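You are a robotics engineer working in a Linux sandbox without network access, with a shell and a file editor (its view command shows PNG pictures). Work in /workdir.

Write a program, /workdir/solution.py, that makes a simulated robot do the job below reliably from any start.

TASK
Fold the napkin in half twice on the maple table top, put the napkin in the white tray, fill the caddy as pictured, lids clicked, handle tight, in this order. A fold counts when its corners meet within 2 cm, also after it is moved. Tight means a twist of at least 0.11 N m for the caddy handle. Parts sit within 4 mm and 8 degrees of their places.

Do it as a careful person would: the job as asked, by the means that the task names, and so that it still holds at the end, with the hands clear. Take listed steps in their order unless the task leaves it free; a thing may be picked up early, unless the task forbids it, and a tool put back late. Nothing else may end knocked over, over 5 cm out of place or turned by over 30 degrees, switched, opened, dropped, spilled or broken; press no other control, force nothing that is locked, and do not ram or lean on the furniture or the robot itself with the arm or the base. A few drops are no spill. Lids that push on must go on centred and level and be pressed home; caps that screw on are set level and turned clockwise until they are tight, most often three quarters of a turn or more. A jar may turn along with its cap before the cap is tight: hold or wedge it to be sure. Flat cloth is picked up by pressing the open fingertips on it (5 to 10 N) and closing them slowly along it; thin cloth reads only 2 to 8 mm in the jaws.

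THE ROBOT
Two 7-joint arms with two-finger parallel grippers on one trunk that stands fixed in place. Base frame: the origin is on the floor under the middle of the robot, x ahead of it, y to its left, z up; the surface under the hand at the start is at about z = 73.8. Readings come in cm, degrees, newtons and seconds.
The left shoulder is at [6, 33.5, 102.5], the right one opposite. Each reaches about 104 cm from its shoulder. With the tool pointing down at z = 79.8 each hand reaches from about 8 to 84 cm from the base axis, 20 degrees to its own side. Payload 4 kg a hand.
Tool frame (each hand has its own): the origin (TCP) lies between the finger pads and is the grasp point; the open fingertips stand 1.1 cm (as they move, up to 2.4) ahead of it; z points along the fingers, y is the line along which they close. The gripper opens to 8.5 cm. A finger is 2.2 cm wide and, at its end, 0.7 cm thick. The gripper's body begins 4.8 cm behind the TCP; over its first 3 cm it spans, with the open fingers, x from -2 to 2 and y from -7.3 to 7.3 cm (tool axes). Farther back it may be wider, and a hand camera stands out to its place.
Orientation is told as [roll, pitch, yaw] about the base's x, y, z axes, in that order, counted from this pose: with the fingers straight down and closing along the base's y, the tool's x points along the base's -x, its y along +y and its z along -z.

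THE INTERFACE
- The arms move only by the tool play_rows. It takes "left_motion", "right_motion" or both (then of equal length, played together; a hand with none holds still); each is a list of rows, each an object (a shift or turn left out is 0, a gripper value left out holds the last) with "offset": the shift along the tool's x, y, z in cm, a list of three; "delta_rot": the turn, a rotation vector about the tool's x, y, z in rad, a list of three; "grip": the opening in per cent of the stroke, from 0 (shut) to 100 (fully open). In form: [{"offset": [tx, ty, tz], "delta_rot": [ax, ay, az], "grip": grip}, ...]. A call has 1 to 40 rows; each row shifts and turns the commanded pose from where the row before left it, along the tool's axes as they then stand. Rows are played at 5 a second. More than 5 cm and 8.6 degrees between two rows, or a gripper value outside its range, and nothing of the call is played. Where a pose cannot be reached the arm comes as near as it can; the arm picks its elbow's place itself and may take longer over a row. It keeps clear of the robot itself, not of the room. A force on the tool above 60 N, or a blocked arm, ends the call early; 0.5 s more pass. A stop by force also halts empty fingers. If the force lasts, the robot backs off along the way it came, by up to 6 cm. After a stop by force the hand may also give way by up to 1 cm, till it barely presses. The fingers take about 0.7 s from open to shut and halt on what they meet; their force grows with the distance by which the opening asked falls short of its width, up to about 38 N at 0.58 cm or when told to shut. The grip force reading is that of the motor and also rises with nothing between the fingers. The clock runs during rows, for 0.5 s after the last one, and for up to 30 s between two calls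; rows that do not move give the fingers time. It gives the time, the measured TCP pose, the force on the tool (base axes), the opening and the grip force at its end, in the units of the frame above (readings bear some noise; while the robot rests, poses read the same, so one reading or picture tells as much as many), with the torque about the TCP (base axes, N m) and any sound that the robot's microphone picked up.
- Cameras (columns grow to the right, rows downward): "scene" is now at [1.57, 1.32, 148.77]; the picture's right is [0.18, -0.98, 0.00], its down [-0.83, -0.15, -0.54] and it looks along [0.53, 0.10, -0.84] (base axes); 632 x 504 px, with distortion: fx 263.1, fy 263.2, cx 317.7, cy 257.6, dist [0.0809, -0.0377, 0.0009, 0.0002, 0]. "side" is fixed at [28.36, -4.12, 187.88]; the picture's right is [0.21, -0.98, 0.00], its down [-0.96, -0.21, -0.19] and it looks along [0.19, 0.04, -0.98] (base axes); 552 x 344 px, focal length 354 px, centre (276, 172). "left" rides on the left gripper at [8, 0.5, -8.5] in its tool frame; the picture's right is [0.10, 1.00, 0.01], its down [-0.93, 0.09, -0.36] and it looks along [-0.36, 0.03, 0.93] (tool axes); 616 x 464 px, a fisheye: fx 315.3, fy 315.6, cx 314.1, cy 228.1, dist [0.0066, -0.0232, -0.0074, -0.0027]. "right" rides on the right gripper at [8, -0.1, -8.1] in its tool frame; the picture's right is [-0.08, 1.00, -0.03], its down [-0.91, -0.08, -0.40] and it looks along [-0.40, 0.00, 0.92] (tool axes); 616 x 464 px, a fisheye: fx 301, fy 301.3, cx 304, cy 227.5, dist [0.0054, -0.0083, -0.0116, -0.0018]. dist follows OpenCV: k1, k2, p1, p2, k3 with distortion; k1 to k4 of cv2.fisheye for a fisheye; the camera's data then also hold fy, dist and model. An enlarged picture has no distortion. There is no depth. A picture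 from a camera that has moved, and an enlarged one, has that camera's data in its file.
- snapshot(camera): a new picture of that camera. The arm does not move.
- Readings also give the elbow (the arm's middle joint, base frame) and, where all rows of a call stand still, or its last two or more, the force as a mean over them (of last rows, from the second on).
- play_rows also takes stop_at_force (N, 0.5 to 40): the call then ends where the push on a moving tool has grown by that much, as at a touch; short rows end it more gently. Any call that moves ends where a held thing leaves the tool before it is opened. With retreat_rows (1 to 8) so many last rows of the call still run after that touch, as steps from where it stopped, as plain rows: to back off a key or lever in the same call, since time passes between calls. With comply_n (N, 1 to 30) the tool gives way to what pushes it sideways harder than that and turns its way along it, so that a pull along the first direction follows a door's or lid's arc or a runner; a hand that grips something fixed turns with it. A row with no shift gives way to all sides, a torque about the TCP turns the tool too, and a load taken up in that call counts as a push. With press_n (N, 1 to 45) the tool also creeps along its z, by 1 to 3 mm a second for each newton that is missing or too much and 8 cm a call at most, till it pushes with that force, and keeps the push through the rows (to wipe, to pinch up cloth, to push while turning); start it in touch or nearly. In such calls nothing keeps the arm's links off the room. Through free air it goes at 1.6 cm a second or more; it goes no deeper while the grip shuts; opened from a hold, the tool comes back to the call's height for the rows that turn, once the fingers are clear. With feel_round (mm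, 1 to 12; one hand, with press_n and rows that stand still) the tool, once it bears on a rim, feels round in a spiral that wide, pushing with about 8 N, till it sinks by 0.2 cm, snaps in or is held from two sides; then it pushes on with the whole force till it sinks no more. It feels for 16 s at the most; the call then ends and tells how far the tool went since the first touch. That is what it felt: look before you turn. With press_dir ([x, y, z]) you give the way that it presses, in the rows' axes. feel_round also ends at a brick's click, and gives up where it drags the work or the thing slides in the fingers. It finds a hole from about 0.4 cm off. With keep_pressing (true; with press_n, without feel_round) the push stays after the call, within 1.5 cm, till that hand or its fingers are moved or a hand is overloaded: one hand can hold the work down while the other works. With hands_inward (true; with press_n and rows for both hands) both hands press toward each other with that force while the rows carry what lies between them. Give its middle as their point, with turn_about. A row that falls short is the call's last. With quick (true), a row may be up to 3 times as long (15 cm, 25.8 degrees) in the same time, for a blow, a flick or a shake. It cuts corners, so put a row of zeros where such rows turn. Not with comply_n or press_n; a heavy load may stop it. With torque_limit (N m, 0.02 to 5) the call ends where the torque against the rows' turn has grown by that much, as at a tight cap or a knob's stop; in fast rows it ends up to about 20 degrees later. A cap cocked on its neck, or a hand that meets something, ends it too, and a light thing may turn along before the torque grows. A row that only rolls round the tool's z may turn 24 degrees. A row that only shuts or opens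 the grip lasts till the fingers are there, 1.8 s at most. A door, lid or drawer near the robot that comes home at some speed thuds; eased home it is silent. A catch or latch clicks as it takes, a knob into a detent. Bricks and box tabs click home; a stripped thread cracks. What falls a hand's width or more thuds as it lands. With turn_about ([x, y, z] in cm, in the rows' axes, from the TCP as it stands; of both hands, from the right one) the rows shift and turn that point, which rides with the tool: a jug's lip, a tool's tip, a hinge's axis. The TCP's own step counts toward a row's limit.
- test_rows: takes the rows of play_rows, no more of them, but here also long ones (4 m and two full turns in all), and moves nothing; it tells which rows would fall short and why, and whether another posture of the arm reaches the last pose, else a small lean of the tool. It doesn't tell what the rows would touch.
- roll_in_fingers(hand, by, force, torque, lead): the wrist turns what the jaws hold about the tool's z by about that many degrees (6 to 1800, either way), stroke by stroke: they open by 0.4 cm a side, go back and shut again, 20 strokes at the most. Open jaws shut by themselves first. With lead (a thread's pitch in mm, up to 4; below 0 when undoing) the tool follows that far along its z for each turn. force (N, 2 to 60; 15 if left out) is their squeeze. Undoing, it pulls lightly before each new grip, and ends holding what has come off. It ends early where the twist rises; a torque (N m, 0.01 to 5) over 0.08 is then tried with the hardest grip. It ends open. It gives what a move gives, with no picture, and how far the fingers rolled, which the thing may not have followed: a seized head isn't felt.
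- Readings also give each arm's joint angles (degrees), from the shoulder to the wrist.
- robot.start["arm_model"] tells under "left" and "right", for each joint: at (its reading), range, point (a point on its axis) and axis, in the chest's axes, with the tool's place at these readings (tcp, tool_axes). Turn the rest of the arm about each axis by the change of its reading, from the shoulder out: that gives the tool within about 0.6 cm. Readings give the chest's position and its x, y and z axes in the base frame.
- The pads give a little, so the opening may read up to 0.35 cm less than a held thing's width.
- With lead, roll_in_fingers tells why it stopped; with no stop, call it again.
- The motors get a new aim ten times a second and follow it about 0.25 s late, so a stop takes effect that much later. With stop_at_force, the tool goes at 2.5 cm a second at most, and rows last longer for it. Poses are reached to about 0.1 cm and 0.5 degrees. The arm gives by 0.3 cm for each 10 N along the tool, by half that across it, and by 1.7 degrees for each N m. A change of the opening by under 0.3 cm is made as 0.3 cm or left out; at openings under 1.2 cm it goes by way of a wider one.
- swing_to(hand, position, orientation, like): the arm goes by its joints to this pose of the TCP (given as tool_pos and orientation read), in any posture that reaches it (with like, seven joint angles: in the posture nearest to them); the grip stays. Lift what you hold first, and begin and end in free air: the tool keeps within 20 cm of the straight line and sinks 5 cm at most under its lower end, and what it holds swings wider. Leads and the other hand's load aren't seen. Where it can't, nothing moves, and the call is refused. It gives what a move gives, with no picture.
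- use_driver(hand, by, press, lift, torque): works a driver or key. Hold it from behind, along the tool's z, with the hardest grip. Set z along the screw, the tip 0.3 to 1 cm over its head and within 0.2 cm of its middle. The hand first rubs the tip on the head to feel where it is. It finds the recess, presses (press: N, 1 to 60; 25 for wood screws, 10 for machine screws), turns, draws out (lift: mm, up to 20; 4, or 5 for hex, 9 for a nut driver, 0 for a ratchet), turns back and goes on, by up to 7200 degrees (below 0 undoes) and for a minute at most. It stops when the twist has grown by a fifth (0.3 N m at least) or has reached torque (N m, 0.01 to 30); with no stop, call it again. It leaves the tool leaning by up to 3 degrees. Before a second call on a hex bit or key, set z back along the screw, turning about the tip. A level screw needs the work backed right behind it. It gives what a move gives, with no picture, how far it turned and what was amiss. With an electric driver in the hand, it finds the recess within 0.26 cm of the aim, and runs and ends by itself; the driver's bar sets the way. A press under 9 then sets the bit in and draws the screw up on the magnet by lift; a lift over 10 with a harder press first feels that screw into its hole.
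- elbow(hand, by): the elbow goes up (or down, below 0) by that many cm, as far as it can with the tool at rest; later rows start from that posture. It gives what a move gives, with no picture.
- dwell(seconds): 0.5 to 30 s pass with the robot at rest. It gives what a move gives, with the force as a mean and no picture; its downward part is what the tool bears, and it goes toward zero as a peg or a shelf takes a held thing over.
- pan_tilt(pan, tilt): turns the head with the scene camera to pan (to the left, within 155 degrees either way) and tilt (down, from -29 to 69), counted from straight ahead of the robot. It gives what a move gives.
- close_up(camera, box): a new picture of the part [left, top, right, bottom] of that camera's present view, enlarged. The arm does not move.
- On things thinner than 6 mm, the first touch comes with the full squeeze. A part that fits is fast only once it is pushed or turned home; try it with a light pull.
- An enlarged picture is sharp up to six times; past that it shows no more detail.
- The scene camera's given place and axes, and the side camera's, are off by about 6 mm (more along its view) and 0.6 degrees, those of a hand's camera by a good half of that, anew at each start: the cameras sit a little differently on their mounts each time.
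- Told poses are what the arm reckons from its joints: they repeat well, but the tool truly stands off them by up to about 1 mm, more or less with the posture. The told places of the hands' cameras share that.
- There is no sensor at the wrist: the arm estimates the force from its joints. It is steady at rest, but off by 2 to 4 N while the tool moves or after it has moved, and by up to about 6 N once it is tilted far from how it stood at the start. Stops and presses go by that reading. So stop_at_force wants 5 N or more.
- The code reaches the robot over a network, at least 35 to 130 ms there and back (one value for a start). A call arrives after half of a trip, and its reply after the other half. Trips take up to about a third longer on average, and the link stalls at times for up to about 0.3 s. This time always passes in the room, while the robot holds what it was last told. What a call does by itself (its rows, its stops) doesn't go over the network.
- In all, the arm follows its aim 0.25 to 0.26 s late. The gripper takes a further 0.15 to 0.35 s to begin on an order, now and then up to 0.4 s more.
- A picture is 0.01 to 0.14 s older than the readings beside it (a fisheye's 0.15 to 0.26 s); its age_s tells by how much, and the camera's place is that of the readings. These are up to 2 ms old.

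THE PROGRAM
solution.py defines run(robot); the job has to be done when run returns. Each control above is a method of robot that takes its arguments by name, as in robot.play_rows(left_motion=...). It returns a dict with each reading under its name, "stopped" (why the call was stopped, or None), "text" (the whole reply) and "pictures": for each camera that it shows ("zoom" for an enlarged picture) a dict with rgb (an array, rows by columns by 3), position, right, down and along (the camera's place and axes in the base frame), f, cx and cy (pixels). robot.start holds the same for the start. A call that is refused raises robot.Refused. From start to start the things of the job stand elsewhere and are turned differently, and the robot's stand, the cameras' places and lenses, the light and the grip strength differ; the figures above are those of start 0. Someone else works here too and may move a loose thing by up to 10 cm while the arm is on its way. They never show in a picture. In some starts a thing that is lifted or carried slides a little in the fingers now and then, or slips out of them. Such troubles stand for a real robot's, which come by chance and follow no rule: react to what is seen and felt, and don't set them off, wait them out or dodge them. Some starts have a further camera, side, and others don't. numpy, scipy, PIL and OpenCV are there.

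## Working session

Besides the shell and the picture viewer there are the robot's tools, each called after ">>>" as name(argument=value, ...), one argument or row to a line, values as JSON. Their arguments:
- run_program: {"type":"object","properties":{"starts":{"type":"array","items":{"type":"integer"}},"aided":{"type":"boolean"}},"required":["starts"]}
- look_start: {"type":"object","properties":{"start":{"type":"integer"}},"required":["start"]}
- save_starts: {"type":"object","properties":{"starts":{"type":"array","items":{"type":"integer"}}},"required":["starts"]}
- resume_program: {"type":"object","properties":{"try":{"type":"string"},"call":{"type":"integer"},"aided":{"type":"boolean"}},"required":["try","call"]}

Start 0 reads:
time_s: 0.0
left_tool_pos: [44.29, 12.44, 105.41]
left_orientation: [-0.1, -0.1, 0.1]
left_force: [0.0, 0.0, 0.0]
left_ft_torque: [0.0, 0.0, 0.0]
left_finger_gap: 8.53
left_gripper_force: 0.1
left_joint angles: [1.7, 21.8, -38.8, 83.0, 13.6, 79.9, 139.1]
left_elbow: [21.19, 33.22, 141.68]
right_tool_pos: [48.49, -24.77, 100.77]
right_orientation: [0.1, -0.1, -0.1]
right_force: [0.0, 0.0, 0.0]
right_ft_torque: [0.0, 0.0, 0.0]
right_finger_gap: 8.53
right_gripper_force: 0.1
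right_joint angles: [-30.6, 34.4, -68.8, 89.3, 32.5, 78.6, 138.5]
right_elbow: [25.58, -45.69, 137.52]
chest position: [0.01, 0.01, 102.49]
chest axes: [[1.0, 0.0003, 0.0], [-0.0003, 1.0, 0.0], [0.0, 0.0, 1.0]]
head pan, tilt: [10.4, 57.2]
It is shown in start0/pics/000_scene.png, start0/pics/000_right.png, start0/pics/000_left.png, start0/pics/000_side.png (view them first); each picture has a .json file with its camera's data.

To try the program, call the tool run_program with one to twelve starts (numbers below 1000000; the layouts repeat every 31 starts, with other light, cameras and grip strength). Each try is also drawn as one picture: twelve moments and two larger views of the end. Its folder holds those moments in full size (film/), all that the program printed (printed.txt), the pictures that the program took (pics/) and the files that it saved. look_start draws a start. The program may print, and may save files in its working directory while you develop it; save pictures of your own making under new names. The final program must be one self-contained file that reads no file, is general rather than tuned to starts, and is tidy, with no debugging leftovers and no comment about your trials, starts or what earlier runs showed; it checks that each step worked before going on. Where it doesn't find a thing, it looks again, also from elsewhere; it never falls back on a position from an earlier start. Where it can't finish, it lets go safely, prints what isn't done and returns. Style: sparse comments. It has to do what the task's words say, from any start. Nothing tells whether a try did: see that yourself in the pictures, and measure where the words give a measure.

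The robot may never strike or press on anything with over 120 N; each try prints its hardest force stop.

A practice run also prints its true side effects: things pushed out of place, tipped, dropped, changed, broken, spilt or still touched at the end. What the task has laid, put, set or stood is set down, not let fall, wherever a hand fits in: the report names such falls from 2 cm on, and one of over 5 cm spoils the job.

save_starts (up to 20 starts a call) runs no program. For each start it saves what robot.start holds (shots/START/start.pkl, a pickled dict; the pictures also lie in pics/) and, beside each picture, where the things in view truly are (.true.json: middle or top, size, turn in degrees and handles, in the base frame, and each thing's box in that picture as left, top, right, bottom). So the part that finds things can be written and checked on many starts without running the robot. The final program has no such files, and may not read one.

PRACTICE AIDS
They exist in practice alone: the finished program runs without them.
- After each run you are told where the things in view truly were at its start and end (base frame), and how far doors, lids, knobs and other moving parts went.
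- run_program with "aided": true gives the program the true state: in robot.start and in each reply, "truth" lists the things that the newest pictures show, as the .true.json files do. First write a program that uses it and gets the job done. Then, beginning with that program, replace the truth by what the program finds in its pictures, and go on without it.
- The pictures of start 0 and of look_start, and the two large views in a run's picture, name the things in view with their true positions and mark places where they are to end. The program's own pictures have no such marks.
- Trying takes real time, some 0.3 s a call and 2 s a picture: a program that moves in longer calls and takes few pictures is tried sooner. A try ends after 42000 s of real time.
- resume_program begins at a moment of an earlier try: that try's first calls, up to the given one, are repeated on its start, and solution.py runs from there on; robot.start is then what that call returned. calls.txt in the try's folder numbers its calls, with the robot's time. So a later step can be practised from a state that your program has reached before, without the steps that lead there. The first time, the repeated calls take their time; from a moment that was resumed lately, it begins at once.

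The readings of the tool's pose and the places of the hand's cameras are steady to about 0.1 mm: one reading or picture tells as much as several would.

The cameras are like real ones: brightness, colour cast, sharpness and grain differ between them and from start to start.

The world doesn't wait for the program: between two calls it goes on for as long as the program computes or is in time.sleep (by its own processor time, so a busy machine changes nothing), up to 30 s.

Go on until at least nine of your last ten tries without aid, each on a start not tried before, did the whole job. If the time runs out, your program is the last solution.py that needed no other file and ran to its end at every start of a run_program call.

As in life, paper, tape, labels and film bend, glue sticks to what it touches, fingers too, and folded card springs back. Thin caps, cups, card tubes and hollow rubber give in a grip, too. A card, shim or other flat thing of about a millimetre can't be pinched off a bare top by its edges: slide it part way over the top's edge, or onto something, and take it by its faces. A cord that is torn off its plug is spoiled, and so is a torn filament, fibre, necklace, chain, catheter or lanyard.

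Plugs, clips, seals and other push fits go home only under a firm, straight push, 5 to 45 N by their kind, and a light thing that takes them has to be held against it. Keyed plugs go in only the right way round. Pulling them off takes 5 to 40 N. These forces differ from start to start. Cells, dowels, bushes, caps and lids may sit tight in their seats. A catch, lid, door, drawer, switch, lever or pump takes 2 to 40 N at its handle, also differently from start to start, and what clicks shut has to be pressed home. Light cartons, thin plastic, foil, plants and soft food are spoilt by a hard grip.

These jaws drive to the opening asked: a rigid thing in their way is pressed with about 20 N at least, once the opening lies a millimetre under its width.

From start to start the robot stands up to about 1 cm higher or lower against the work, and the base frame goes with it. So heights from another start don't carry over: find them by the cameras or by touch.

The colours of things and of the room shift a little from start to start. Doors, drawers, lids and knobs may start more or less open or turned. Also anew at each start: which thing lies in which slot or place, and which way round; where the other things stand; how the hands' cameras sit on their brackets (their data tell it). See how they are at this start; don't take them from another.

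```bash
cd /workdir; ls -laR . | head -50; cat start0/pics/*.json; nproc; free -g; python3 -c "import cv2, scipy, numpy; print(cv2.__version__, scipy.__version__, numpy.__version__)"
```

```text
.:
total 16
drwxr-xr-x  4 agent agent 4096 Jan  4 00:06 .
drwxr-xr-x 22 root  root  4096 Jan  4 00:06 ..
drwxr-xr-x  2 agent agent 4096 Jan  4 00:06 pics
drwxr-xr-x  3 agent agent 4096 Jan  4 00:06 start0

./pics:
total 8
drwxr-xr-x 2 agent agent 4096 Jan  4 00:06 .
drwxr-xr-x 4 agent agent 4096 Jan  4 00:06 ..

./start0:
total 12
drwxr-xr-x 3 agent agent 4096 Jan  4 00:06 .
drwxr-xr-x 4 agent agent 4096 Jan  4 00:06 ..
drwxr-xr-x 2 agent agent 4096 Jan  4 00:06 pics

./start0/pics:
total 1500
drwxr-xr-x 2 agent agent   4096 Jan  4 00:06 .
drwxr-xr-x 3 agent agent   4096 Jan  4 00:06 ..
-rw-r--r-- 1 agent agent    275 Jan  1  1970 000_left.json
-rw-r--r-- 1 agent agent 364483 Jan  1  1970 000_left.png
-rw-r--r-- 1 agent agent    275 Jan  1  1970 000_right.json
-rw-r--r-- 1 agent agent 398300 Jan  1  1970 000_right.png
-rw-r--r-- 1 agent agent    269 Jan  1  1970 000_scene.json
-rw-r--r-- 1 agent agent 444408 Jan  1  1970 000_scene.png
-rw-r--r-- 1 agent agent    196 Jan  1  1970 000_side.json
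-rw-r--r-- 1 agent agent 295369 Jan  1  1970 000_side.png
{"position": [36.24, 12.99, 113.79], "right": [-0.1007, 0.9949, -0.0095], "down": [0.9285, 0.0974, 0.3584], "along": [0.3575, 0.0273, -0.9335], "f": 315.3, "cx": 314.1, "cy": 228.1, "fy": 315.6, "dist": [0.0066, -0.0232, -0.0074, -0.0027], "model": "fisheye", "age_s": 0.238}{"position": [40.49, -24.77, 108.84], "right": [0.0787, 0.9963, 0.033], "down": [0.9128, -0.0853, 0.3995], "along": [0.4009, -0.0012, -0.9162], "f": 301.0, "cx": 304.0, "cy": 227.5, "fy": 301.3, "dist": [0.0054, -0.0083, -0.0116, -0.0018], "model": "fisheye", "age_s": 0.224}{"position": [1.57, 1.32, 148.77], "right": [0.1807, -0.9835, 0.0], "down": [-0.8272, -0.152, -0.541], "along": [0.5321, 0.0978, -0.841], "f": 263.1, "cx": 317.7, "cy": 257.6, "fy": 263.2, "dist": [0.0809, -0.0377, 0.0009, 0.0002, 0], "model": "radial", "age_s": 0.029}{"position": [28.36, -4.12, 187.88], "right": [0.2095, -0.9778, 0.0], "down": [-0.9591, -0.2055, -0.1946], "along": [0.1902, 0.0408, -0.9809], "f": 353.5, "cx": 276.0, "cy": 172.0, "age_s": 0.089}2
               total        used        free      shared  buff/cache   available
Mem:               3           0           3           0           0           3
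Swap:              0           0           0
4.12.0 1.16.1 2.3.5
```

View /workdir/start0/pics/000_scene.png

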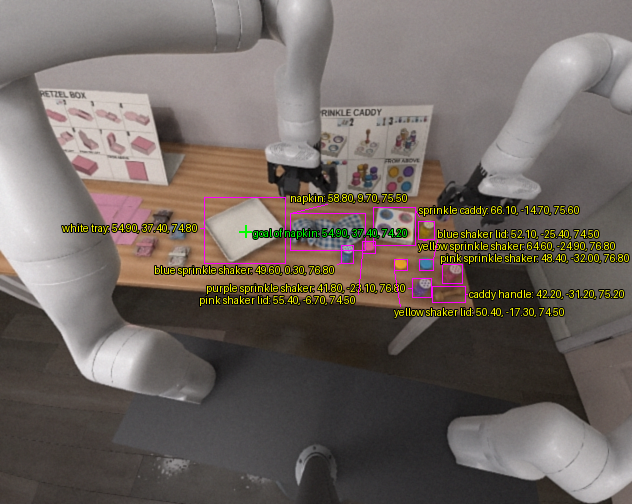

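View /workdir/start0/pics/000_right.png

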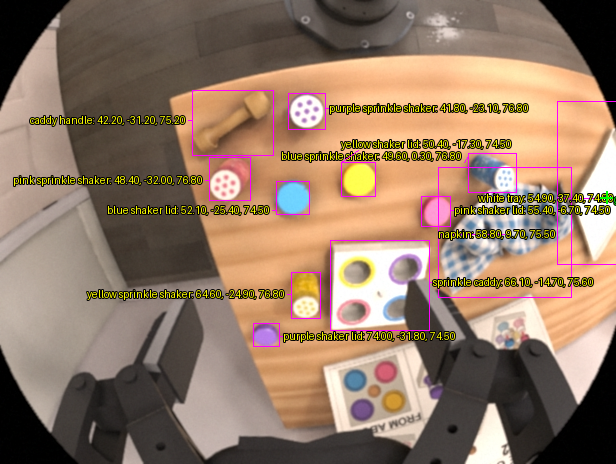

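View /workdir/start0/pics/000_left.png

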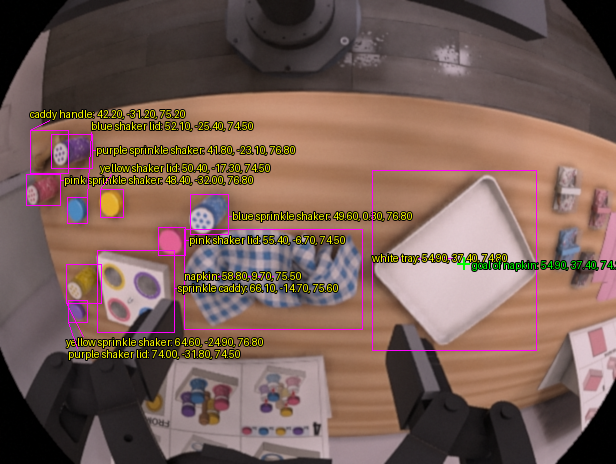

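View /workdir/start0/pics/000_side.png

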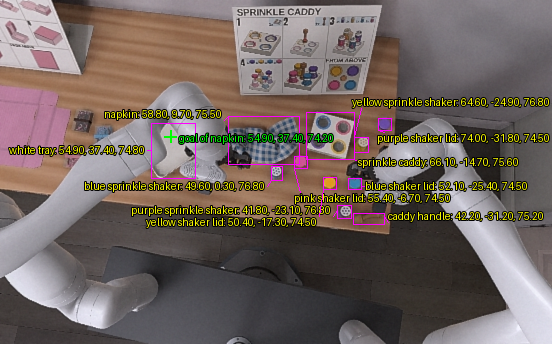

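>>> save_starts(
  starts=[0,1,2,3,4,5,6,7,8,9,10,11,12,13,14,15,16,17,18,19],
)

```text
shots/0: start.pkl, pics/000_scene.true.json, pics/000_right.true.json, pics/000_left.true.json, pics/000_side.true.json
shots/1: start.pkl, pics/000_scene.true.json, pics/000_right.true.json, pics/000_left.true.json, pics/000_side.true.json
shots/2: start.pkl, pics/000_scene.true.json, pics/000_right.true.json, pics/000_left.true.json, pics/000_side.true.json
shots/3: start.pkl, pics/000_scene.true.json, pics/000_right.true.json, pics/000_left.true.json, pics/000_side.true.json
shots/4: start.pkl, pics/000_scene.true.json, pics/000_right.true.json, pics/000_left.true.json, pics/000_side.true.json
shots/5: start.pkl, pics/000_scene.true.json, pics/000_right.true.json, pics/000_left.true.json, pics/000_side.true.json
shots/6: start.pkl, pics/000_scene.true.json, pics/000_right.true.json, pics/000_left.true.json, pics/000_side.true.json
shots/7: start.pkl, pics/000_scene.true.json, pics/000_right.true.json, pics/000_left.true.json, pics/000_side.true.json
shots/8: start.pkl, pics/000_scene.true.json, pics/000_right.true.json, pics/000_left.true.json, pics/000_side.true.json
shots/9: start.pkl, pics/000_scene.true.json, pics/000_right.true.json, pics/000_left.true.json, pics/000_side.true.json
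shots/10: start.pkl, pics/000_scene.true.json, pics/000_right.true.json, pics/000_left.true.json, pics/000_side.true.json
shots/11: start.pkl, pics/000_scene.true.json, pics/000_right.true.json, pics/000_left.true.json, pics/000_side.true.json
shots/12: start.pkl, pics/000_scene.true.json, pics/000_right.true.json, pics/000_left.true.json, pics/000_side.true.json
shots/13: start.pkl, pics/000_scene.true.json, pics/000_right.true.json, pics/000_left.true.json, pics/000_side.true.json
shots/14: start.pkl, pics/000_scene.true.json, pics/000_right.true.json, pics/000_left.true.json, pics/000_side.true.json
shots/15: start.pkl, pics/000_scene.true.json, pics/000_right.true.json, pics/000_left.true.json, pics/000_side.true.json
shots/16: start.pkl, pics/000_scene.true.json, pics/000_right.true.json, pics/000_left.true.json, pics/000_side.true.json
shots/17: start.pkl, pics/000_scene.true.json, pics/000_right.true.json, pics/000_left.true.json, pics/000_side.true.json
shots/18: start.pkl, pics/000_scene.true.json, pics/000_right.true.json, pics/000_left.true.json, pics/000_side.true.json
shots/19: start.pkl, pics/000_scene.true.json, pics/000_right.true.json, pics/000_left.true.json, pics/000_side.true.json
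```

>>> save_starts(
  starts=[20,21,22,23,24,25,26,27,28,29,30],
)

```text
shots/20: start.pkl, pics/000_scene.true.json, pics/000_right.true.json, pics/000_left.true.json, pics/000_side.true.json
shots/21: start.pkl, pics/000_scene.true.json, pics/000_right.true.json, pics/000_left.true.json, pics/000_side.true.json
shots/22: start.pkl, pics/000_scene.true.json, pics/000_right.true.json, pics/000_left.true.json, pics/000_side.true.json
shots/23: start.pkl, pics/000_scene.true.json, pics/000_right.true.json, pics/000_left.true.json, pics/000_side.true.json
shots/24: start.pkl, pics/000_scene.true.json, pics/000_right.true.json, pics/000_left.true.json, pics/000_side.true.json
shots/25: start.pkl, pics/000_scene.true.json, pics/000_right.true.json, pics/000_left.true.json, pics/000_side.true.json
shots/26: start.pkl, pics/000_scene.true.json, pics/000_right.true.json, pics/000_left.true.json, pics/000_side.true.json
shots/27: start.pkl, pics/000_scene.true.json, pics/000_right.true.json, pics/000_left.true.json, pics/000_side.true.json
shots/28: start.pkl, pics/000_scene.true.json, pics/000_right.true.json, pics/000_left.true.json, pics/000_side.true.json
shots/29: start.pkl, pics/000_scene.true.json, pics/000_right.true.json, pics/000_left.true.json, pics/000_side.true.json
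shots/30: start.pkl, pics/000_scene.true.json, pics/000_right.true.json, pics/000_left.true.json, pics/000_side.true.json
```

```bash
cd /workdir; ls shots/0 shots/0/pics; cat shots/0/pics/000_scene.true.json; echo; cat shots/0/pics/000_right.true.json; python3 -c "
import pickle
d=pickle.load(open('shots/0/start.pkl','rb'))
for k,v in d.items():
    if k=='pictures':
        for c,p in v.items(): print(c,{a:(b if a!='rgb' else b.shape) for a,b in p.items()})
    else: print(k,':',v)
"
```

```text
shots/0:
pics
start.pkl

shots/0/pics:
000_left.json
000_left.png
000_left.true.json
000_right.json
000_right.png
000_right.true.json
000_scene.json
000_scene.png
000_scene.true.json
000_side.json
000_side.png
000_side.true.json
{"time_s": 0.0, "things": [{"name": "napkin", "centre": [58.8, 9.7, 75.5], "corners": [[70.7, -1.1, 73.8], [58.3, 20.8, 76.2], [51.7, 19.1, 73.9], [60.3, -4.7, 74.7]], "top_z": 80.1, "own_corners": [[51.7, 19.1, 73.9], [52.2, 12.8, 74.0], [70.7, -1.1, 73.8], [52.4, 11.7, 75.3]], "lies_open": 0.29, "box": [290, 213, 365, 250]}, {"name": "maple table top", "top": [65.0, 47.8, 73.8], "size": [166.1, 67.5], "yaw": -85.0}, {"name": "tray", "top": [54.9, 37.4, 74.2], "size": [20.3, 20.3], "yaw": -43.0}, {"name": "sprinkle caddy", "centre": [66.1, -14.7, 75.6], "size": [13.0, 13.0, 3.6], "yaw": 87.0, "tilt": 0, "foot_top_z": [73.8, 77.4], "box": [373, 207, 415, 245]}, {"name": "pink sprinkle shaker", "centre": [48.4, -32.0, 76.8], "size": [3.6, 3.6, 6.0], "yaw": -78.0, "tilt": 0, "foot_top_z": [73.8, 79.8], "box": [442, 264, 462, 283]}, {"name": "blue sprinkle shaker", "centre": [49.6, 0.3, 76.8], "size": [3.6, 3.6, 6.0], "yaw": 144.0, "tilt": 0, "foot_top_z": [73.8, 79.8], "box": [341, 245, 353, 263]}, {"name": "yellow sprinkle shaker", "centre": [64.6, -24.9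, 76.8], "size": [3.6, 3.6, 6.0], "yaw": 72.0, "tilt": 0, "foot_top_z": [73.8, 79.8], "box": [418, 221, 434, 239]}, {"name": "purple sprinkle shaker", "centre": [41.8, -23.1, 76.8], "size": [3.6, 3.6, 6.0], "yaw": -140.0, "tilt": 0, "foot_top_z": [73.8, 79.8], "box": [412, 278, 431, 297]}, {"name": "pink shaker lid", "centre": [55.4, -6.7, 74.5], "size": [3.9, 3.9, 1.4], "yaw": -41.0, "tilt": 0, "foot_top_z": [73.8, 75.2], "box": [362, 241, 375, 253]}, {"name": "blue shaker lid", "centre": [52.1, -25.4, 74.5], "size": [3.9, 3.9, 1.4], "yaw": -132.0, "tilt": 0, "foot_top_z": [73.8, 75.2], "box": [419, 259, 433, 270]}, {"name": "yellow shaker lid", "centre": [50.4, -17.3, 74.5], "size": [3.9, 3.9, 1.4], "yaw": -33.0, "tilt": 0, "foot_top_z": [73.8, 75.2], "box": [394, 259, 407, 270]}, {"name": "purple shaker lid", "centre": [74.0, -31.8, 74.5], "size": [3.9, 3.9, 1.4], "yaw": -22.0, "tilt": 0, "foot_top_z": [73.8, 75.2]}, {"name": "caddy handle", "centre": [42.2, -31.2, 75.2], "size": [2.8, 2.8, 9.2], "yaw": -63.0, "tilt": 90, "foot_top_z": [73.8, 76.6], "box": [432, 286, 465, 302]}, {"name": "white tray", "centre": [54.9, 37.4, 74.8], "size": [21.5, 21.5, 2.0], "yaw": -43.0, "tilt": 0, "foot_top_z": [73.8, 75.8], "box": [204, 197, 285, 263]}]}
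{"time_s": 0.0, "things": [{"name": "napkin", "centre": [58.8, 9.7, 75.5], "corners": [[70.7, -1.1, 73.8], [58.3, 20.8, 76.2], [51.7, 19.1, 73.9], [60.3, -4.7, 74.7]], "top_z": 80.1, "own_corners": [[51.7, 19.1, 73.9], [52.2, 12.8, 74.0], [70.7, -1.1, 73.8], [52.4, 11.7, 75.3]], "lies_open": 0.29, "box": [438, 167, 571, 297]}, {"name": "maple table top", "top": [65.0, 47.8, 73.8], "size": [166.1, 67.5], "yaw": -85.0}, {"name": "tray", "top": [54.9, 37.4, 74.2], "size": [20.3, 20.3], "yaw": -43.0}, {"name": "sprinkle caddy", "centre": [66.1, -14.7, 75.6], "size": [13.0, 13.0, 3.6], "yaw": 87.0, "tilt": 0, "foot_top_z": [73.8, 77.4], "box": [330, 240, 429, 330]}, {"name": "pink sprinkle shaker", "centre": [48.4, -32.0, 76.8], "size": [3.6, 3.6, 6.0], "yaw": -78.0, "tilt": 0, "foot_top_z": [73.8, 79.8], "box": [209, 157, 250, 200]}, {"name": "blue sprinkle shaker", "centre": [49.6, 0.3, 76.8], "size": [3.6, 3.6, 6.0], "yaw": 144.0, "tilt": 0, "foot_top_z": [73.8, 79.8], "box": [468, 153, 516, 192]}, {"name": "yellow sprinkle shaker", "centre": [64.6, -24.9, 76.8], "size": [3.6, 3.6, 6.0], "yaw": 72.0, "tilt": 0, "foot_top_z": [73.8, 79.8], "box": [291, 272, 320, 318]}, {"name": "purple sprinkle shaker", "centre": [41.8, -23.1, 76.8], "size": [3.6, 3.6, 6.0], "yaw": -140.0, "tilt": 0, "foot_top_z": [73.8, 79.8], "box": [288, 93, 325, 129]}, {"name": "pink shaker lid", "centre": [55.4, -6.7, 74.5], "size": [3.9, 3.9, 1.4], "yaw": -41.0, "tilt": 0, "foot_top_z": [73.8, 75.2], "box": [421, 196, 450, 226]}, {"name": "blue shaker lid", "centre": [52.1, -25.4, 74.5], "size": [3.9, 3.9, 1.4], "yaw": -132.0, "tilt": 0, "foot_top_z": [73.8, 75.2], "box": [276, 181, 309, 214]}, {"name": "yellow shaker lid", "centre": [50.4, -17.3, 74.5], "size": [3.9, 3.9, 1.4], "yaw": -33.0, "tilt":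 0, "foot_top_z": [73.8, 75.2], "box": [341, 162, 375, 196]}, {"name": "purple shaker lid", "centre": [74.0, -31.8, 74.5], "size": [3.9, 3.9, 1.4], "yaw": -22.0, "tilt": 0, "foot_top_z": [73.8, 75.2], "box": [253, 323, 279, 346]}, {"name": "caddy handle", "centre": [42.2, -31.2, 75.2], "size": [2.8, 2.8, 9.2], "yaw": -63.0, "tilt": 90, "foot_top_z": [73.8, 76.6], "box": [192, 90, 273, 155]}, {"name": "white tray", "centre": [54.9, 37.4, 74.8], "size": [21.5, 21.5, 2.0], "yaw": -43.0, "tilt": 0, "foot_top_z": [73.8, 75.8], "box": [557, 101, 631, 264]}]}stopped : None
text : time_s: 0.0
left_tool_pos: [44.29, 12.44, 105.41]
left_orientation: [-0.1, -0.1, 0.1]
left_force: [0.0, 0.0, 0.0]
left_ft_torque: [0.0, 0.0, 0.0]
left_finger_gap: 8.53
left_gripper_force: 0.1
left_joint angles: [1.7, 21.8, -38.8, 83.0, 13.6, 79.9, 139.1]
left_elbow: [21.19, 33.22, 141.68]
right_tool_pos: [48.49, -24.77, 100.77]
right_orientation: [0.1, -0.1, -0.1]
right_force: [0.0, 0.0, 0.0]
right_ft_torque: [0.0, 0.0, 0.0]
right_finger_gap: 8.53
right_gripper_force: 0.1
right_joint angles: [-30.6, 34.4, -68.8, 89.3, 32.5, 78.6, 138.5]
right_elbow: [25.58, -45.69, 137.52]
chest position: [0.01, 0.01, 102.49]
chest axes: [[1.0, 0.0003, 0.0], [-0.0003, 1.0, 0.0], [0.0, 0.0, 1.0]]
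head pan, tilt: [10.4, 57.2]
time_s : 0.0
left_tool_pos : [44.29, 12.44, 105.41]
left_orientation : [-0.1, -0.1, 0.1]
left_force : [0.0, 0.0, 0.0]
left_ft_torque : [0.0, 0.0, 0.0]
left_finger_gap : 8.53
left_gripper_force : 0.1
left_joint angles : [1.7, 21.8, -38.8, 83.0, 13.6, 79.9, 139.1]
left_elbow : [21.19, 33.22, 141.68]
right_tool_pos : [48.49, -24.77, 100.77]
right_orientation : [0.1, -0.1, -0.1]
right_force : [0.0, 0.0, 0.0]
right_ft_torque : [0.0, 0.0, 0.0]
right_finger_gap : 8.53
right_gripper_force : 0.1
right_joint angles : [-30.6, 34.4, -68.8, 89.3, 32.5, 78.6, 138.5]
right_elbow : [25.58, -45.69, 137.52]
chest position : [0.01, 0.01, 102.49]
chest axes : [[1.0, 0.0003, 0.0], [-0.0003, 1.0, 0.0], [0.0, 0.0, 1.0]]
head pan, tilt : [10.4, 57.2]
scene {'position': array([  1.57,   1.32, 148.77]), 'right': array([ 0.1807, -0.9835,  0.    ]), 'down': array([-0.8272, -0.152 , -0.541 ]), 'along': array([ 0.5321,  0.0978, -0.841 ]), 'f': 263.1, 'cx': 317.7, 'cy': 257.6, 'fy': 263.2, 'dist': array([ 0.0809, -0.0377,  0.0009,  0.0002,  0.    ]), 'model': 'radial', 'age_s': 0.029, 'rgb': (504, 632, 3)}
right {'position': array([ 40.49, -24.77, 108.84]), 'right': array([0.0787, 0.9963, 0.033 ]), 'down': array([ 0.9128, -0.0853,  0.3995]), 'along': array([ 0.4009, -0.0012, -0.9162]), 'f': 301.0, 'cx': 304.0, 'cy': 227.5, 'fy': 301.3, 'dist': array([ 0.0054, -0.0083, -0.0116, -0.0018]), 'model': 'fisheye', 'age_s': 0.224, 'rgb': (464, 616, 3)}
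left {'position': array([ 36.24,  12.99, 113.79]), 'right': array([-0.1007,  0.9949, -0.0095]), 'down': array([0.9285, 0.0974, 0.3584]), 'along': array([ 0.3575,  0.0273, -0.9335]), 'f': 315.3, 'cx': 314.1, 'cy': 228.1, 'fy': 315.6, 'dist': array([ 0.0066, -0.0232, -0.0074, -0.0027]), 'model': 'fisheye', 'age_s': 0.238, 'rgb': (464, 616, 3)}
side {'position': array([ 28.36,  -4.12, 187.88]), 'right': array([ 0.2095, -0.9778,  0.    ]), 'down': array([-0.9591, -0.2055, -0.1946]), 'along': array([ 0.1902,  0.0408, -0.9809]), 'f': 353.5, 'cx': 276.0, 'cy': 172.0, 'age_s': 0.089, 'rgb': (344, 552, 3)}
arm_model : {'left': {'at': [1.74, 21.79, -38.76, 83.0, 13.64, 79.89, 139.09], 'range': [[-175.0, 175.0], [-126.0, 126.0], [-175.0, 175.0], [2.0, 145.0], [-175.0, 175.0], [-117.0, 117.0], [-175.0, 175.0]], 'point': [[6.0, 33.0, -12.84], [6.02, 33.54, 0.0], [13.84, 33.94, 19.54], [21.26, 33.22, 39.22], [36.4, 19.3, 35.74], [44.27, 12.46, 33.89], [44.28, 12.43, 17.15]], 'axis': [[0.0, 0.0, -1.0], [0.0303, 0.9995, 0.0], [0.371, -0.0112, 0.9286], [0.6047, 0.7618, -0.2324], [0.7447, -0.6443, -0.1742], [0.6542, 0.7563, -0.0001], [0.0011, -0.001, -1.0]], 'slides': [False, False, False, False, False, False, False], 'tcp': [44.29, 12.42, 2.94], 'tool_axes': [[-1.0, -0.0008, -0.001], [-0.0008, 1.0, -0.001], [0.0011, -0.001, -1.0]]}, 'right': {'at': [-30.58, 34.44, -68.83, 89.3, 32.5, 78.65, 138.53], 'range': [[-175.0, 175.0], [-126.0, 126.0], [-175.0, 175.0], [2.0, 145.0], [-175.0, 175.0], [-117.0, 117.0], [-175.0, 175.0]], 'point': [[6.0, -33.0, -12.84], [5.73, -33.46, 0.0], [15.65, -40.06, 17.35], [25.58, -45.67, 35.04], [40.64, -31.72, 31.33], [48.43, -24.85, 29.27], [48.45, -24.8, 12.52]], 'axis': [[0.0, 0.0, 1.0], [0.5087, 0.8609, 0.0], [-0.4869, 0.2877, -0.8247], [-0.4783, 0.7022,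 0.5274], [-0.7368, -0.6477, 0.1941], [-0.6602, 0.7511, 0.0004], [-0.0018, -0.0021, 1.0]], 'slides': [False, False, False, False, False, False, False], 'tcp': [48.47, -24.77, -1.68], 'tool_axes': [[-1.0, 0.0027, -0.0018], [0.0027, 1.0, 0.0021], [0.0018, 0.0021, -1.0]]}}
```

```bash
cd /workdir; cat > tools_list.py <<'E'
import json,glob,pickle
for s in range(31):
    th={}
    for f in glob.glob(f'shots/{s}/pics/*.true.json'):
        for t in json.load(open(f))['things']: th[t['name']]=t
    d=pickle.load(open(f'shots/{s}/start.pkl','rb'))
    n=th['napkin']
    print(s, list(d['pictures'].keys()), d['left_tool_pos'], d['right_tool_pos'], d['text'].split('\n')[-1])
    print('   napkin',n['centre'],'open',n['lies_open'],'top',n['top_z'],'own',n['own_corners'])
    print('   table',th['maple table top'], 'tray', th['white tray']['centre'], th['white tray']['size'], th['white tray']['yaw'])
    print('   ', ' | '.join(f"{k.replace('sprinkle ','').replace('shaker ','')} {t['centre'][:2]} {t['yaw']:.0f}/{t['tilt']}" for k,t in th.items() if k not in('napkin','maple table top','tray','white tray') and 'centre' in t))
E
python3 tools_list.py
```

```text
0 ['scene', 'right', 'left', 'side'] [44.29, 12.44, 105.41] [48.49, -24.77, 100.77] head pan, tilt: [10.4, 57.2]
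   napkin [58.8, 9.7, 75.5] open 0.29 top 80.1 own [[51.7, 19.1, 73.9], [52.2, 12.8, 74.0], [70.7, -1.1, 73.8], [52.4, 11.7, 75.3]]
   table {'name': 'maple table top', 'top': [65.0, 47.8, 73.8], 'size': [166.1, 67.5], 'yaw': -85.0} tray [54.9, 37.4, 74.8] [21.5, 21.5, 2.0] -43.0
    caddy [66.1, -14.7] 87/0 | pink shaker [48.4, -32.0] -78/0 | blue shaker [49.6, 0.3] 144/0 | yellow shaker [64.6, -24.9] 72/0 | purple shaker [41.8, -23.1] -140/0 | pink lid [55.4, -6.7] -41/0 | blue lid [52.1, -25.4] -132/0 | yellow lid [50.4, -17.3] -33/0 | purple lid [74.0, -31.8] -22/0 | caddy handle [42.2, -31.2] -63/90
1 ['scene', 'right', 'left', 'side'] [45.76, 4.38, 100.81] [42.02, -34.39, 108.09] head pan, tilt: [-9.0, 52.7]
   napkin [63.9, -0.4, 76.2] open 0.24 top 80.8 own [[58.6, 10.7, 75.4], [60.0, 0.9, 74.1], [73.7, -12.7, 74.1], [60.1, 2.1, 78.6]]
   table {'name': 'maple table top', 'top': [70.2, 36.9, 74.1], 'size': [166.1, 67.5], 'yaw': -86.0} tray [52.3, 21.0, 75.1] [21.5, 21.5, 2.0] -86.0
    caddy [68.5, -27.4] -76/0 | pink shaker [52.5, -36.3] -155/0 | blue shaker [65.2, -43.6] 96/0 | yellow shaker [68.3, -38.2] 20/0 | purple shaker [46.1, -35.5] -93/0 | pink lid [56.2, -18.3] -105/0 | blue lid [56.6, -32.8] -85/0 | yellow lid [56.5, -9.4] 60/0 | purple lid [43.2, -9.7] 173/0 | caddy handle [76.4, -39.6] 22/90
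2 ['scene', 'right', 'left', 'side'] [44.44, 11.93, 106.05] [53.94, -33.92, 101.5] head pan, tilt: [-1.8, 51.6]
   napkin [61.0, 0.1, 77.2] open 0.21 top 83.2 own [[48.8, 4.3, 74.8], [56.3, 0.8, 74.8], [73.1, 1.4, 74.8], [55.2, 0.4, 80.4]]
   table {'name': 'maple table top', 'top': [68.7, 38.9, 74.8], 'size': [166.1, 67.5], 'yaw': -83.0} tray [66.0, 29.1, 75.8] [21.5, 21.5, 2.0] -122.0
    caddy [68.1, -23.0] -84/0 | pink shaker [45.2, -22.7] -102/0 | blue shaker [57.3, -37.1] -180/0 | yellow shaker [72.4, -34.2] -162/0 | purple shaker [53.8, -32.0] 42/0 | pink lid [62.8, -41.1] 45/0 | blue lid [51.3, -41.9] -72/0 | yellow lid [79.3, -39.9] -125/0 | purple lid [58.6, -12.7] 17/0 | caddy handle [77.9, -22.4] 101/90 | white pack [45.2, 42.4] -113/0
3 ['scene', 'right', 'left', 'side'] [52.76, 13.02, 100.6] [53.06, -39.3, 104.36] head pan, tilt: [-0.6, 56.2]
   napkin [58.1, 0.8, 75.1] open 0.24 top 79.7 own [[53.9, 13.7, 74.1], [52.5, 1.8, 73.2], [67.8, -8.3, 73.2], [54.8, 3.0, 77.9]]
   table {'name': 'maple table top', 'top': [60.5, 39.5, 73.1], 'size': [166.1, 67.5], 'yaw': -84.0} tray [45.6, 26.8, 74.1] [21.5, 21.5, 2.0] -98.0
    caddy [62.2, -24.9] -109/0 | pink shaker [52.4, -41.8] 84/0 | blue shaker [38.2, -26.3] -55/0 | yellow shaker [57.4, -40.4] 12/0 | purple shaker [42.0, -17.4] 0/0 | pink lid [48.3, -31.7] 136/0 | blue lid [45.0, -25.3] 21/0 | yellow lid [43.3, -40.2] -39/0 | purple lid [48.6, -19.1] -50/0 | caddy handle [69.2, -36.0] 47/90 | caddy leaflet [81.6, -6.2] -86/0 | blue pack [51.2, 44.2] -21/0
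4 ['scene', 'right', 'left', 'side'] [37.63, -0.48, 99.33] [49.58, -57.59, 105.77] head pan, tilt: [-14.8, 53.6]
   napkin [60.5, -7.7, 76.7] open 0.22 top 81.6 own [[59.4, 5.2, 76.0], [56.6, -3.8, 74.6], [70.0, -18.1, 74.6], [56.6, -7.2, 76.9]]
   table {'name': 'maple table top', 'top': [73.9, 27.3, 74.6], 'size': [166.1, 67.5], 'yaw': -94.0} tray [54.9, 19.1, 75.6] [21.5, 21.5, 2.0] -87.0
    caddy [61.1, -32.4] -84/0 | pink shaker [60.9, -46.1] 173/0 | blue shaker [71.9, -46.3] -165/0 | yellow shaker [43.3, -36.5] -168/0 | purple shaker [47.9, -48.3] 100/0 | pink lid [36.2, -31.5] 95/0 | blue lid [54.4, -50.7] 52/0 | yellow lid [41.5, -42.3] -55/0 | purple lid [51.3, -10.6] -59/0 | caddy handle [45.1, -25.3] 67/90
5 ['scene', 'right', 'left', 'side'] [53.22, 10.87, 97.91] [54.23, -31.98, 98.29] head pan, tilt: [2.6, 58.6]
   napkin [50.8, 9.5, 75.6] open 0.2 top 80.0 own [[43.2, 17.7, 73.5], [47.5, 11.5, 73.6], [54.5, 6.5, 75.1], [47.1, 11.2, 73.5]]
   table {'name': 'maple table top', 'top': [56.5, 44.9, 73.4], 'size': [166.1, 67.5], 'yaw': -83.0} tray [46.1, 32.6, 74.4] [21.5, 21.5, 2.0] -79.0
    caddy [62.0, -17.8] 108/0 | pink shaker [40.9, -37.2] 108/0 | blue shaker [42.9, -29.1] 47/0 | yellow shaker [40.1, 1.2] -121/0 | purple shaker [50.1, -25.2] 17/0 | pink lid [41.7, -5.7] 75/0 | blue lid [39.0, -14.5] 113/0 | yellow lid [48.1, -18.6] -139/0 | purple lid [32.9, -15.1] 52/0 | caddy handle [66.2, -31.6] -30/90 | caddy leaflet [82.1, -10.6] -92/0
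6 ['scene', 'right', 'left', 'side'] [45.35, 7.52, 104.98] [51.14, -36.32, 103.43] head pan, tilt: [-3.2, 51.3]
   napkin [58.9, 5.9, 75.9] open 0.22 top 81.8 own [[52.3, 17.0, 74.8], [53.7, 6.8, 73.4], [70.4, -3.4, 73.4], [56.5, 7.3, 77.1]]
   table {'name': 'maple table top', 'top': [73.5, 42.6, 73.3], 'size': [166.1, 67.5], 'yaw': -90.0} tray [66.1, 30.3, 74.3] [21.5, 21.5, 2.0] -80.0
    caddy [72.4, -17.9] -84/0 | pink shaker [50.9, -23.3] 61/0 | blue shaker [53.5, -30.8] 17/0 | yellow shaker [79.4, -28.9] 6/0 | purple shaker [69.3, -34.1] -74/0 | pink lid [59.1, -16.4] -172/0 | blue lid [44.0, -18.3] -54/0 | yellow lid [55.7, -25.9] 19/0 | purple lid [46.3, -33.0] 26/0 | caddy handle [52.4, -5.2] -102/90
7 ['scene', 'right', 'left', 'side'] [53.4, 9.79, 101.53] [48.53, -39.7, 100.46] head pan, tilt: [-3.5, 57.1]
   napkin [51.6, 0.9, 75.3] open 0.23 top 79.6 own [[44.0, 11.2, 75.2], [44.4, 5.6, 73.3], [61.8, -7.8, 73.3], [48.9, 2.7, 75.0]]
   table {'name': 'maple table top', 'top': [65.0, 37.3, 73.3], 'size': [166.1, 67.5], 'yaw': -93.0} tray [61.5, 28.5, 74.3] [21.5, 21.5, 2.0] -57.0
    caddy [59.4, -24.5] -103/0 | pink shaker [33.2, -23.0] -107/0 | blue shaker [36.9, -40.7] -66/0 | yellow shaker [33.8, -36.5] 166/0 | purple shaker [48.8, -21.0] -17/0 | pink lid [44.5, -4.2] 157/0 | blue lid [65.8, -37.0] -99/0 | yellow lid [33.3, -4.0] -162/0 | purple lid [41.9, -18.9] -175/0 | caddy handle [48.9, -36.0] 99/90 | caddy leaflet [79.5, -12.4] -91/0
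8 ['scene', 'right', 'left', 'side'] [44.93, 9.87, 108.68] [45.08, -30.36, 107.42] head pan, tilt: [9.4, 66.0]
   napkin [54.6, 7.7, 77.0] open 0.23 top 81.5 own [[47.2, 18.5, 76.5], [49.5, 10.0, 75.0], [65.7, 3.3, 75.3], [50.2, 8.1, 75.3]]
   table {'name': 'maple table top', 'top': [63.7, 44.2, 75.0], 'size': [166.1, 67.5], 'yaw': -88.0} tray [46.8, 33.1, 76.0] [21.5, 21.5, 2.0] -117.0
    caddy [61.5, -16.3] -91/0 | pink shaker [61.3, -26.6] -22/0 | blue shaker [47.3, -5.0] -82/0 | yellow shaker [71.0, -30.0] 100/0 | purple shaker [48.6, -21.4] -10/0 | pink lid [36.7, -8.8] -121/0 | blue lid [49.1, -34.4] -72/0 | yellow lid [41.0, -36.4] -53/0 | purple lid [40.7, -19.4] -165/0 | caddy handle [41.0, -26.6] 49/90
9 ['scene', 'right', 'left', 'side'] [44.01, 13.3, 108.48] [48.8, -39.36, 102.42] head pan, tilt: [-1.2, 52.0]
   napkin [59.3, 2.1, 76.9] open 0.27 top 81.3 own [[48.1, 8.6, 75.0], [50.7, 5.7, 75.0], [74.0, -0.5, 75.0], [53.2, 0.5, 76.3]]
   table {'name': 'maple table top', 'top': [70.7, 41.4, 75.0], 'size': [166.1, 67.5], 'yaw': -87.0} tray [60.5, 32.1, 76.0] [21.5, 21.5, 2.0] -51.0
    caddy [68.4, -21.2] 166/0 | pink shaker [42.2, -29.1] 82/0 | blue shaker [49.1, -4.4] -25/0 | yellow shaker [44.4, -13.8] -142/0 | purple shaker [48.5, -37.8] 68/0 | pink lid [53.6, -19.5] 82/0 | blue lid [43.2, -38.9] 88/0 | yellow lid [64.7, -35.5] 77/0 | purple lid [52.1, -32.0] -60/0 | caddy handle [78.6, -32.3] 112/90
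10 ['scene', 'right', 'left', 'side'] [45.88, 2.97, 97.93] [47.32, -43.4, 107.64] head pan, tilt: [-7.0, 51.7]
   napkin [68.8, -8.8, 75.2] open 0.23 top 80.8 own [[61.9, 1.9, 75.1], [64.6, -6.7, 73.2], [78.7, -19.7, 73.2], [65.1, -6.8, 75.2]]
   table {'name': 'maple table top', 'top': [83.1, 25.6, 73.2], 'size': [166.1, 67.5], 'yaw': -96.0} tray [60.8, 21.1, 74.2] [21.5, 21.5, 2.0] -92.0
    caddy [69.2, -35.9] -104/0 | pink shaker [61.4, -45.9] -124/0 | blue shaker [56.6, -35.7] 127/0 | yellow shaker [75.1, -51.6] 141/0 | purple shaker [54.7, -18.9] 3/0 | pink lid [59.6, -29.8] -126/0 | blue lid [47.3, -36.3] 156/0 | yellow lid [44.3, -48.3] -97/0 | purple lid [56.1, -50.3] 48/0 | caddy handle [66.8, -53.4] -138/90
11 ['scene', 'right', 'left', 'side'] [44.61, 11.19, 107.05] [48.86, -23.76, 106.68] head pan, tilt: [2.3, 45.3]
   napkin [59.6, 5.0, 77.1] open 0.22 top 82.0 own [[49.0, 8.6, 74.8], [54.5, 4.8, 74.8], [72.4, 5.4, 74.8], [56.3, 4.6, 79.9]]
   table {'name': 'maple table top', 'top': [69.0, 41.6, 74.7], 'size': [166.1, 67.5], 'yaw': -87.0} tray [55.0, 30.3, 75.7] [21.5, 21.5, 2.0] -113.0
    caddy [69.5, -20.1] -74/0 | pink shaker [72.9, -30.4] 167/0 | blue shaker [51.1, -6.8] -68/0 | yellow shaker [40.5, -28.3] -61/0 | purple shaker [54.7, -28.5] 0/0 | pink lid [56.8, -38.9] -20/0 | blue lid [46.1, -25.1] -59/0 | yellow lid [47.0, -15.9] 125/0 | purple lid [59.2, -12.4] 132/0 | caddy handle [76.5, -37.6] 173/90
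12 ['scene', 'right', 'left', 'side'] [49.62, 22.29, 103.95] [49.73, -21.95, 106.42] head pan, tilt: [14.0, 54.9]
   napkin [60.8, 19.6, 77.0] open 0.23 top 81.4 own [[55.5, 32.3, 77.2], [55.8, 21.4, 74.9], [70.3, 8.2, 76.9], [55.5, 24.1, 77.3]]
   table {'name': 'maple table top', 'top': [63.3, 58.2, 74.8], 'size': [166.1, 67.5], 'yaw': -84.0} tray [52.5, 42.8, 75.8] [21.5, 21.5, 2.0] -91.0
    caddy [64.3, -6.5] -101/0 | pink shaker [48.3, -6.1] -70/0 | blue shaker [42.8, -18.5] -139/0 | yellow shaker [50.1, 3.6] 167/0 | purple shaker [53.1, -11.7] -133/0 | pink lid [46.1, 9.1] -165/0 | blue lid [42.8, -1.0] -75/0 | yellow lid [42.0, -9.2] -93/0 | purple lid [65.4, -19.2] -77/0 | caddy handle [52.0, -23.2] -102/90 | caddy leaflet [86.6, 12.1] -71/0
13 ['scene', 'right', 'left', 'side'] [37.6, -1.18, 104.96] [41.03, -49.89, 108.64] head pan, tilt: [-11.6, 53.2]
   napkin [63.8, -14.0, 75.9] open 0.2 top 80.7 own [[58.7, -1.3, 75.5], [57.7, -9.7, 73.6], [72.3, -22.2, 73.6], [61.8, -13.2, 80.7]]Traceback (most recent call last):
  File "/workdir/tools_list.py", line 10, in <module>
    print('   table',th['maple table top'], 'tray', th['white tray']['centre'], th['white tray']['size'], th['white tray']['yaw'])
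                                                    ~~^^^^^^^^^^^^^^
KeyError: 'white tray'
```

```bash
cd /workdir; python3 -c "
import pickle,cv2,numpy as np
ims=[]
for s in range(12):
    d=pickle.load(open(f'shots/{s}/start.pkl','rb'))
    im=d['pictures']['side']['rgb'][:,:,::-1].copy() if 'side' in d['pictures'] else np.zeros((344,552,3),np.uint8)
    im=cv2.resize(im,(552,344))
    cv2.putText(im,str(s),(5,25),0,0.8,(0,255,0),2)
    ims.append(im)
cv2.imwrite('pics/m.png',np.vstack([np.hstack(ims[i:i+3]) for i in range(0,12,3)]))
"
```

```text
(no output)
```

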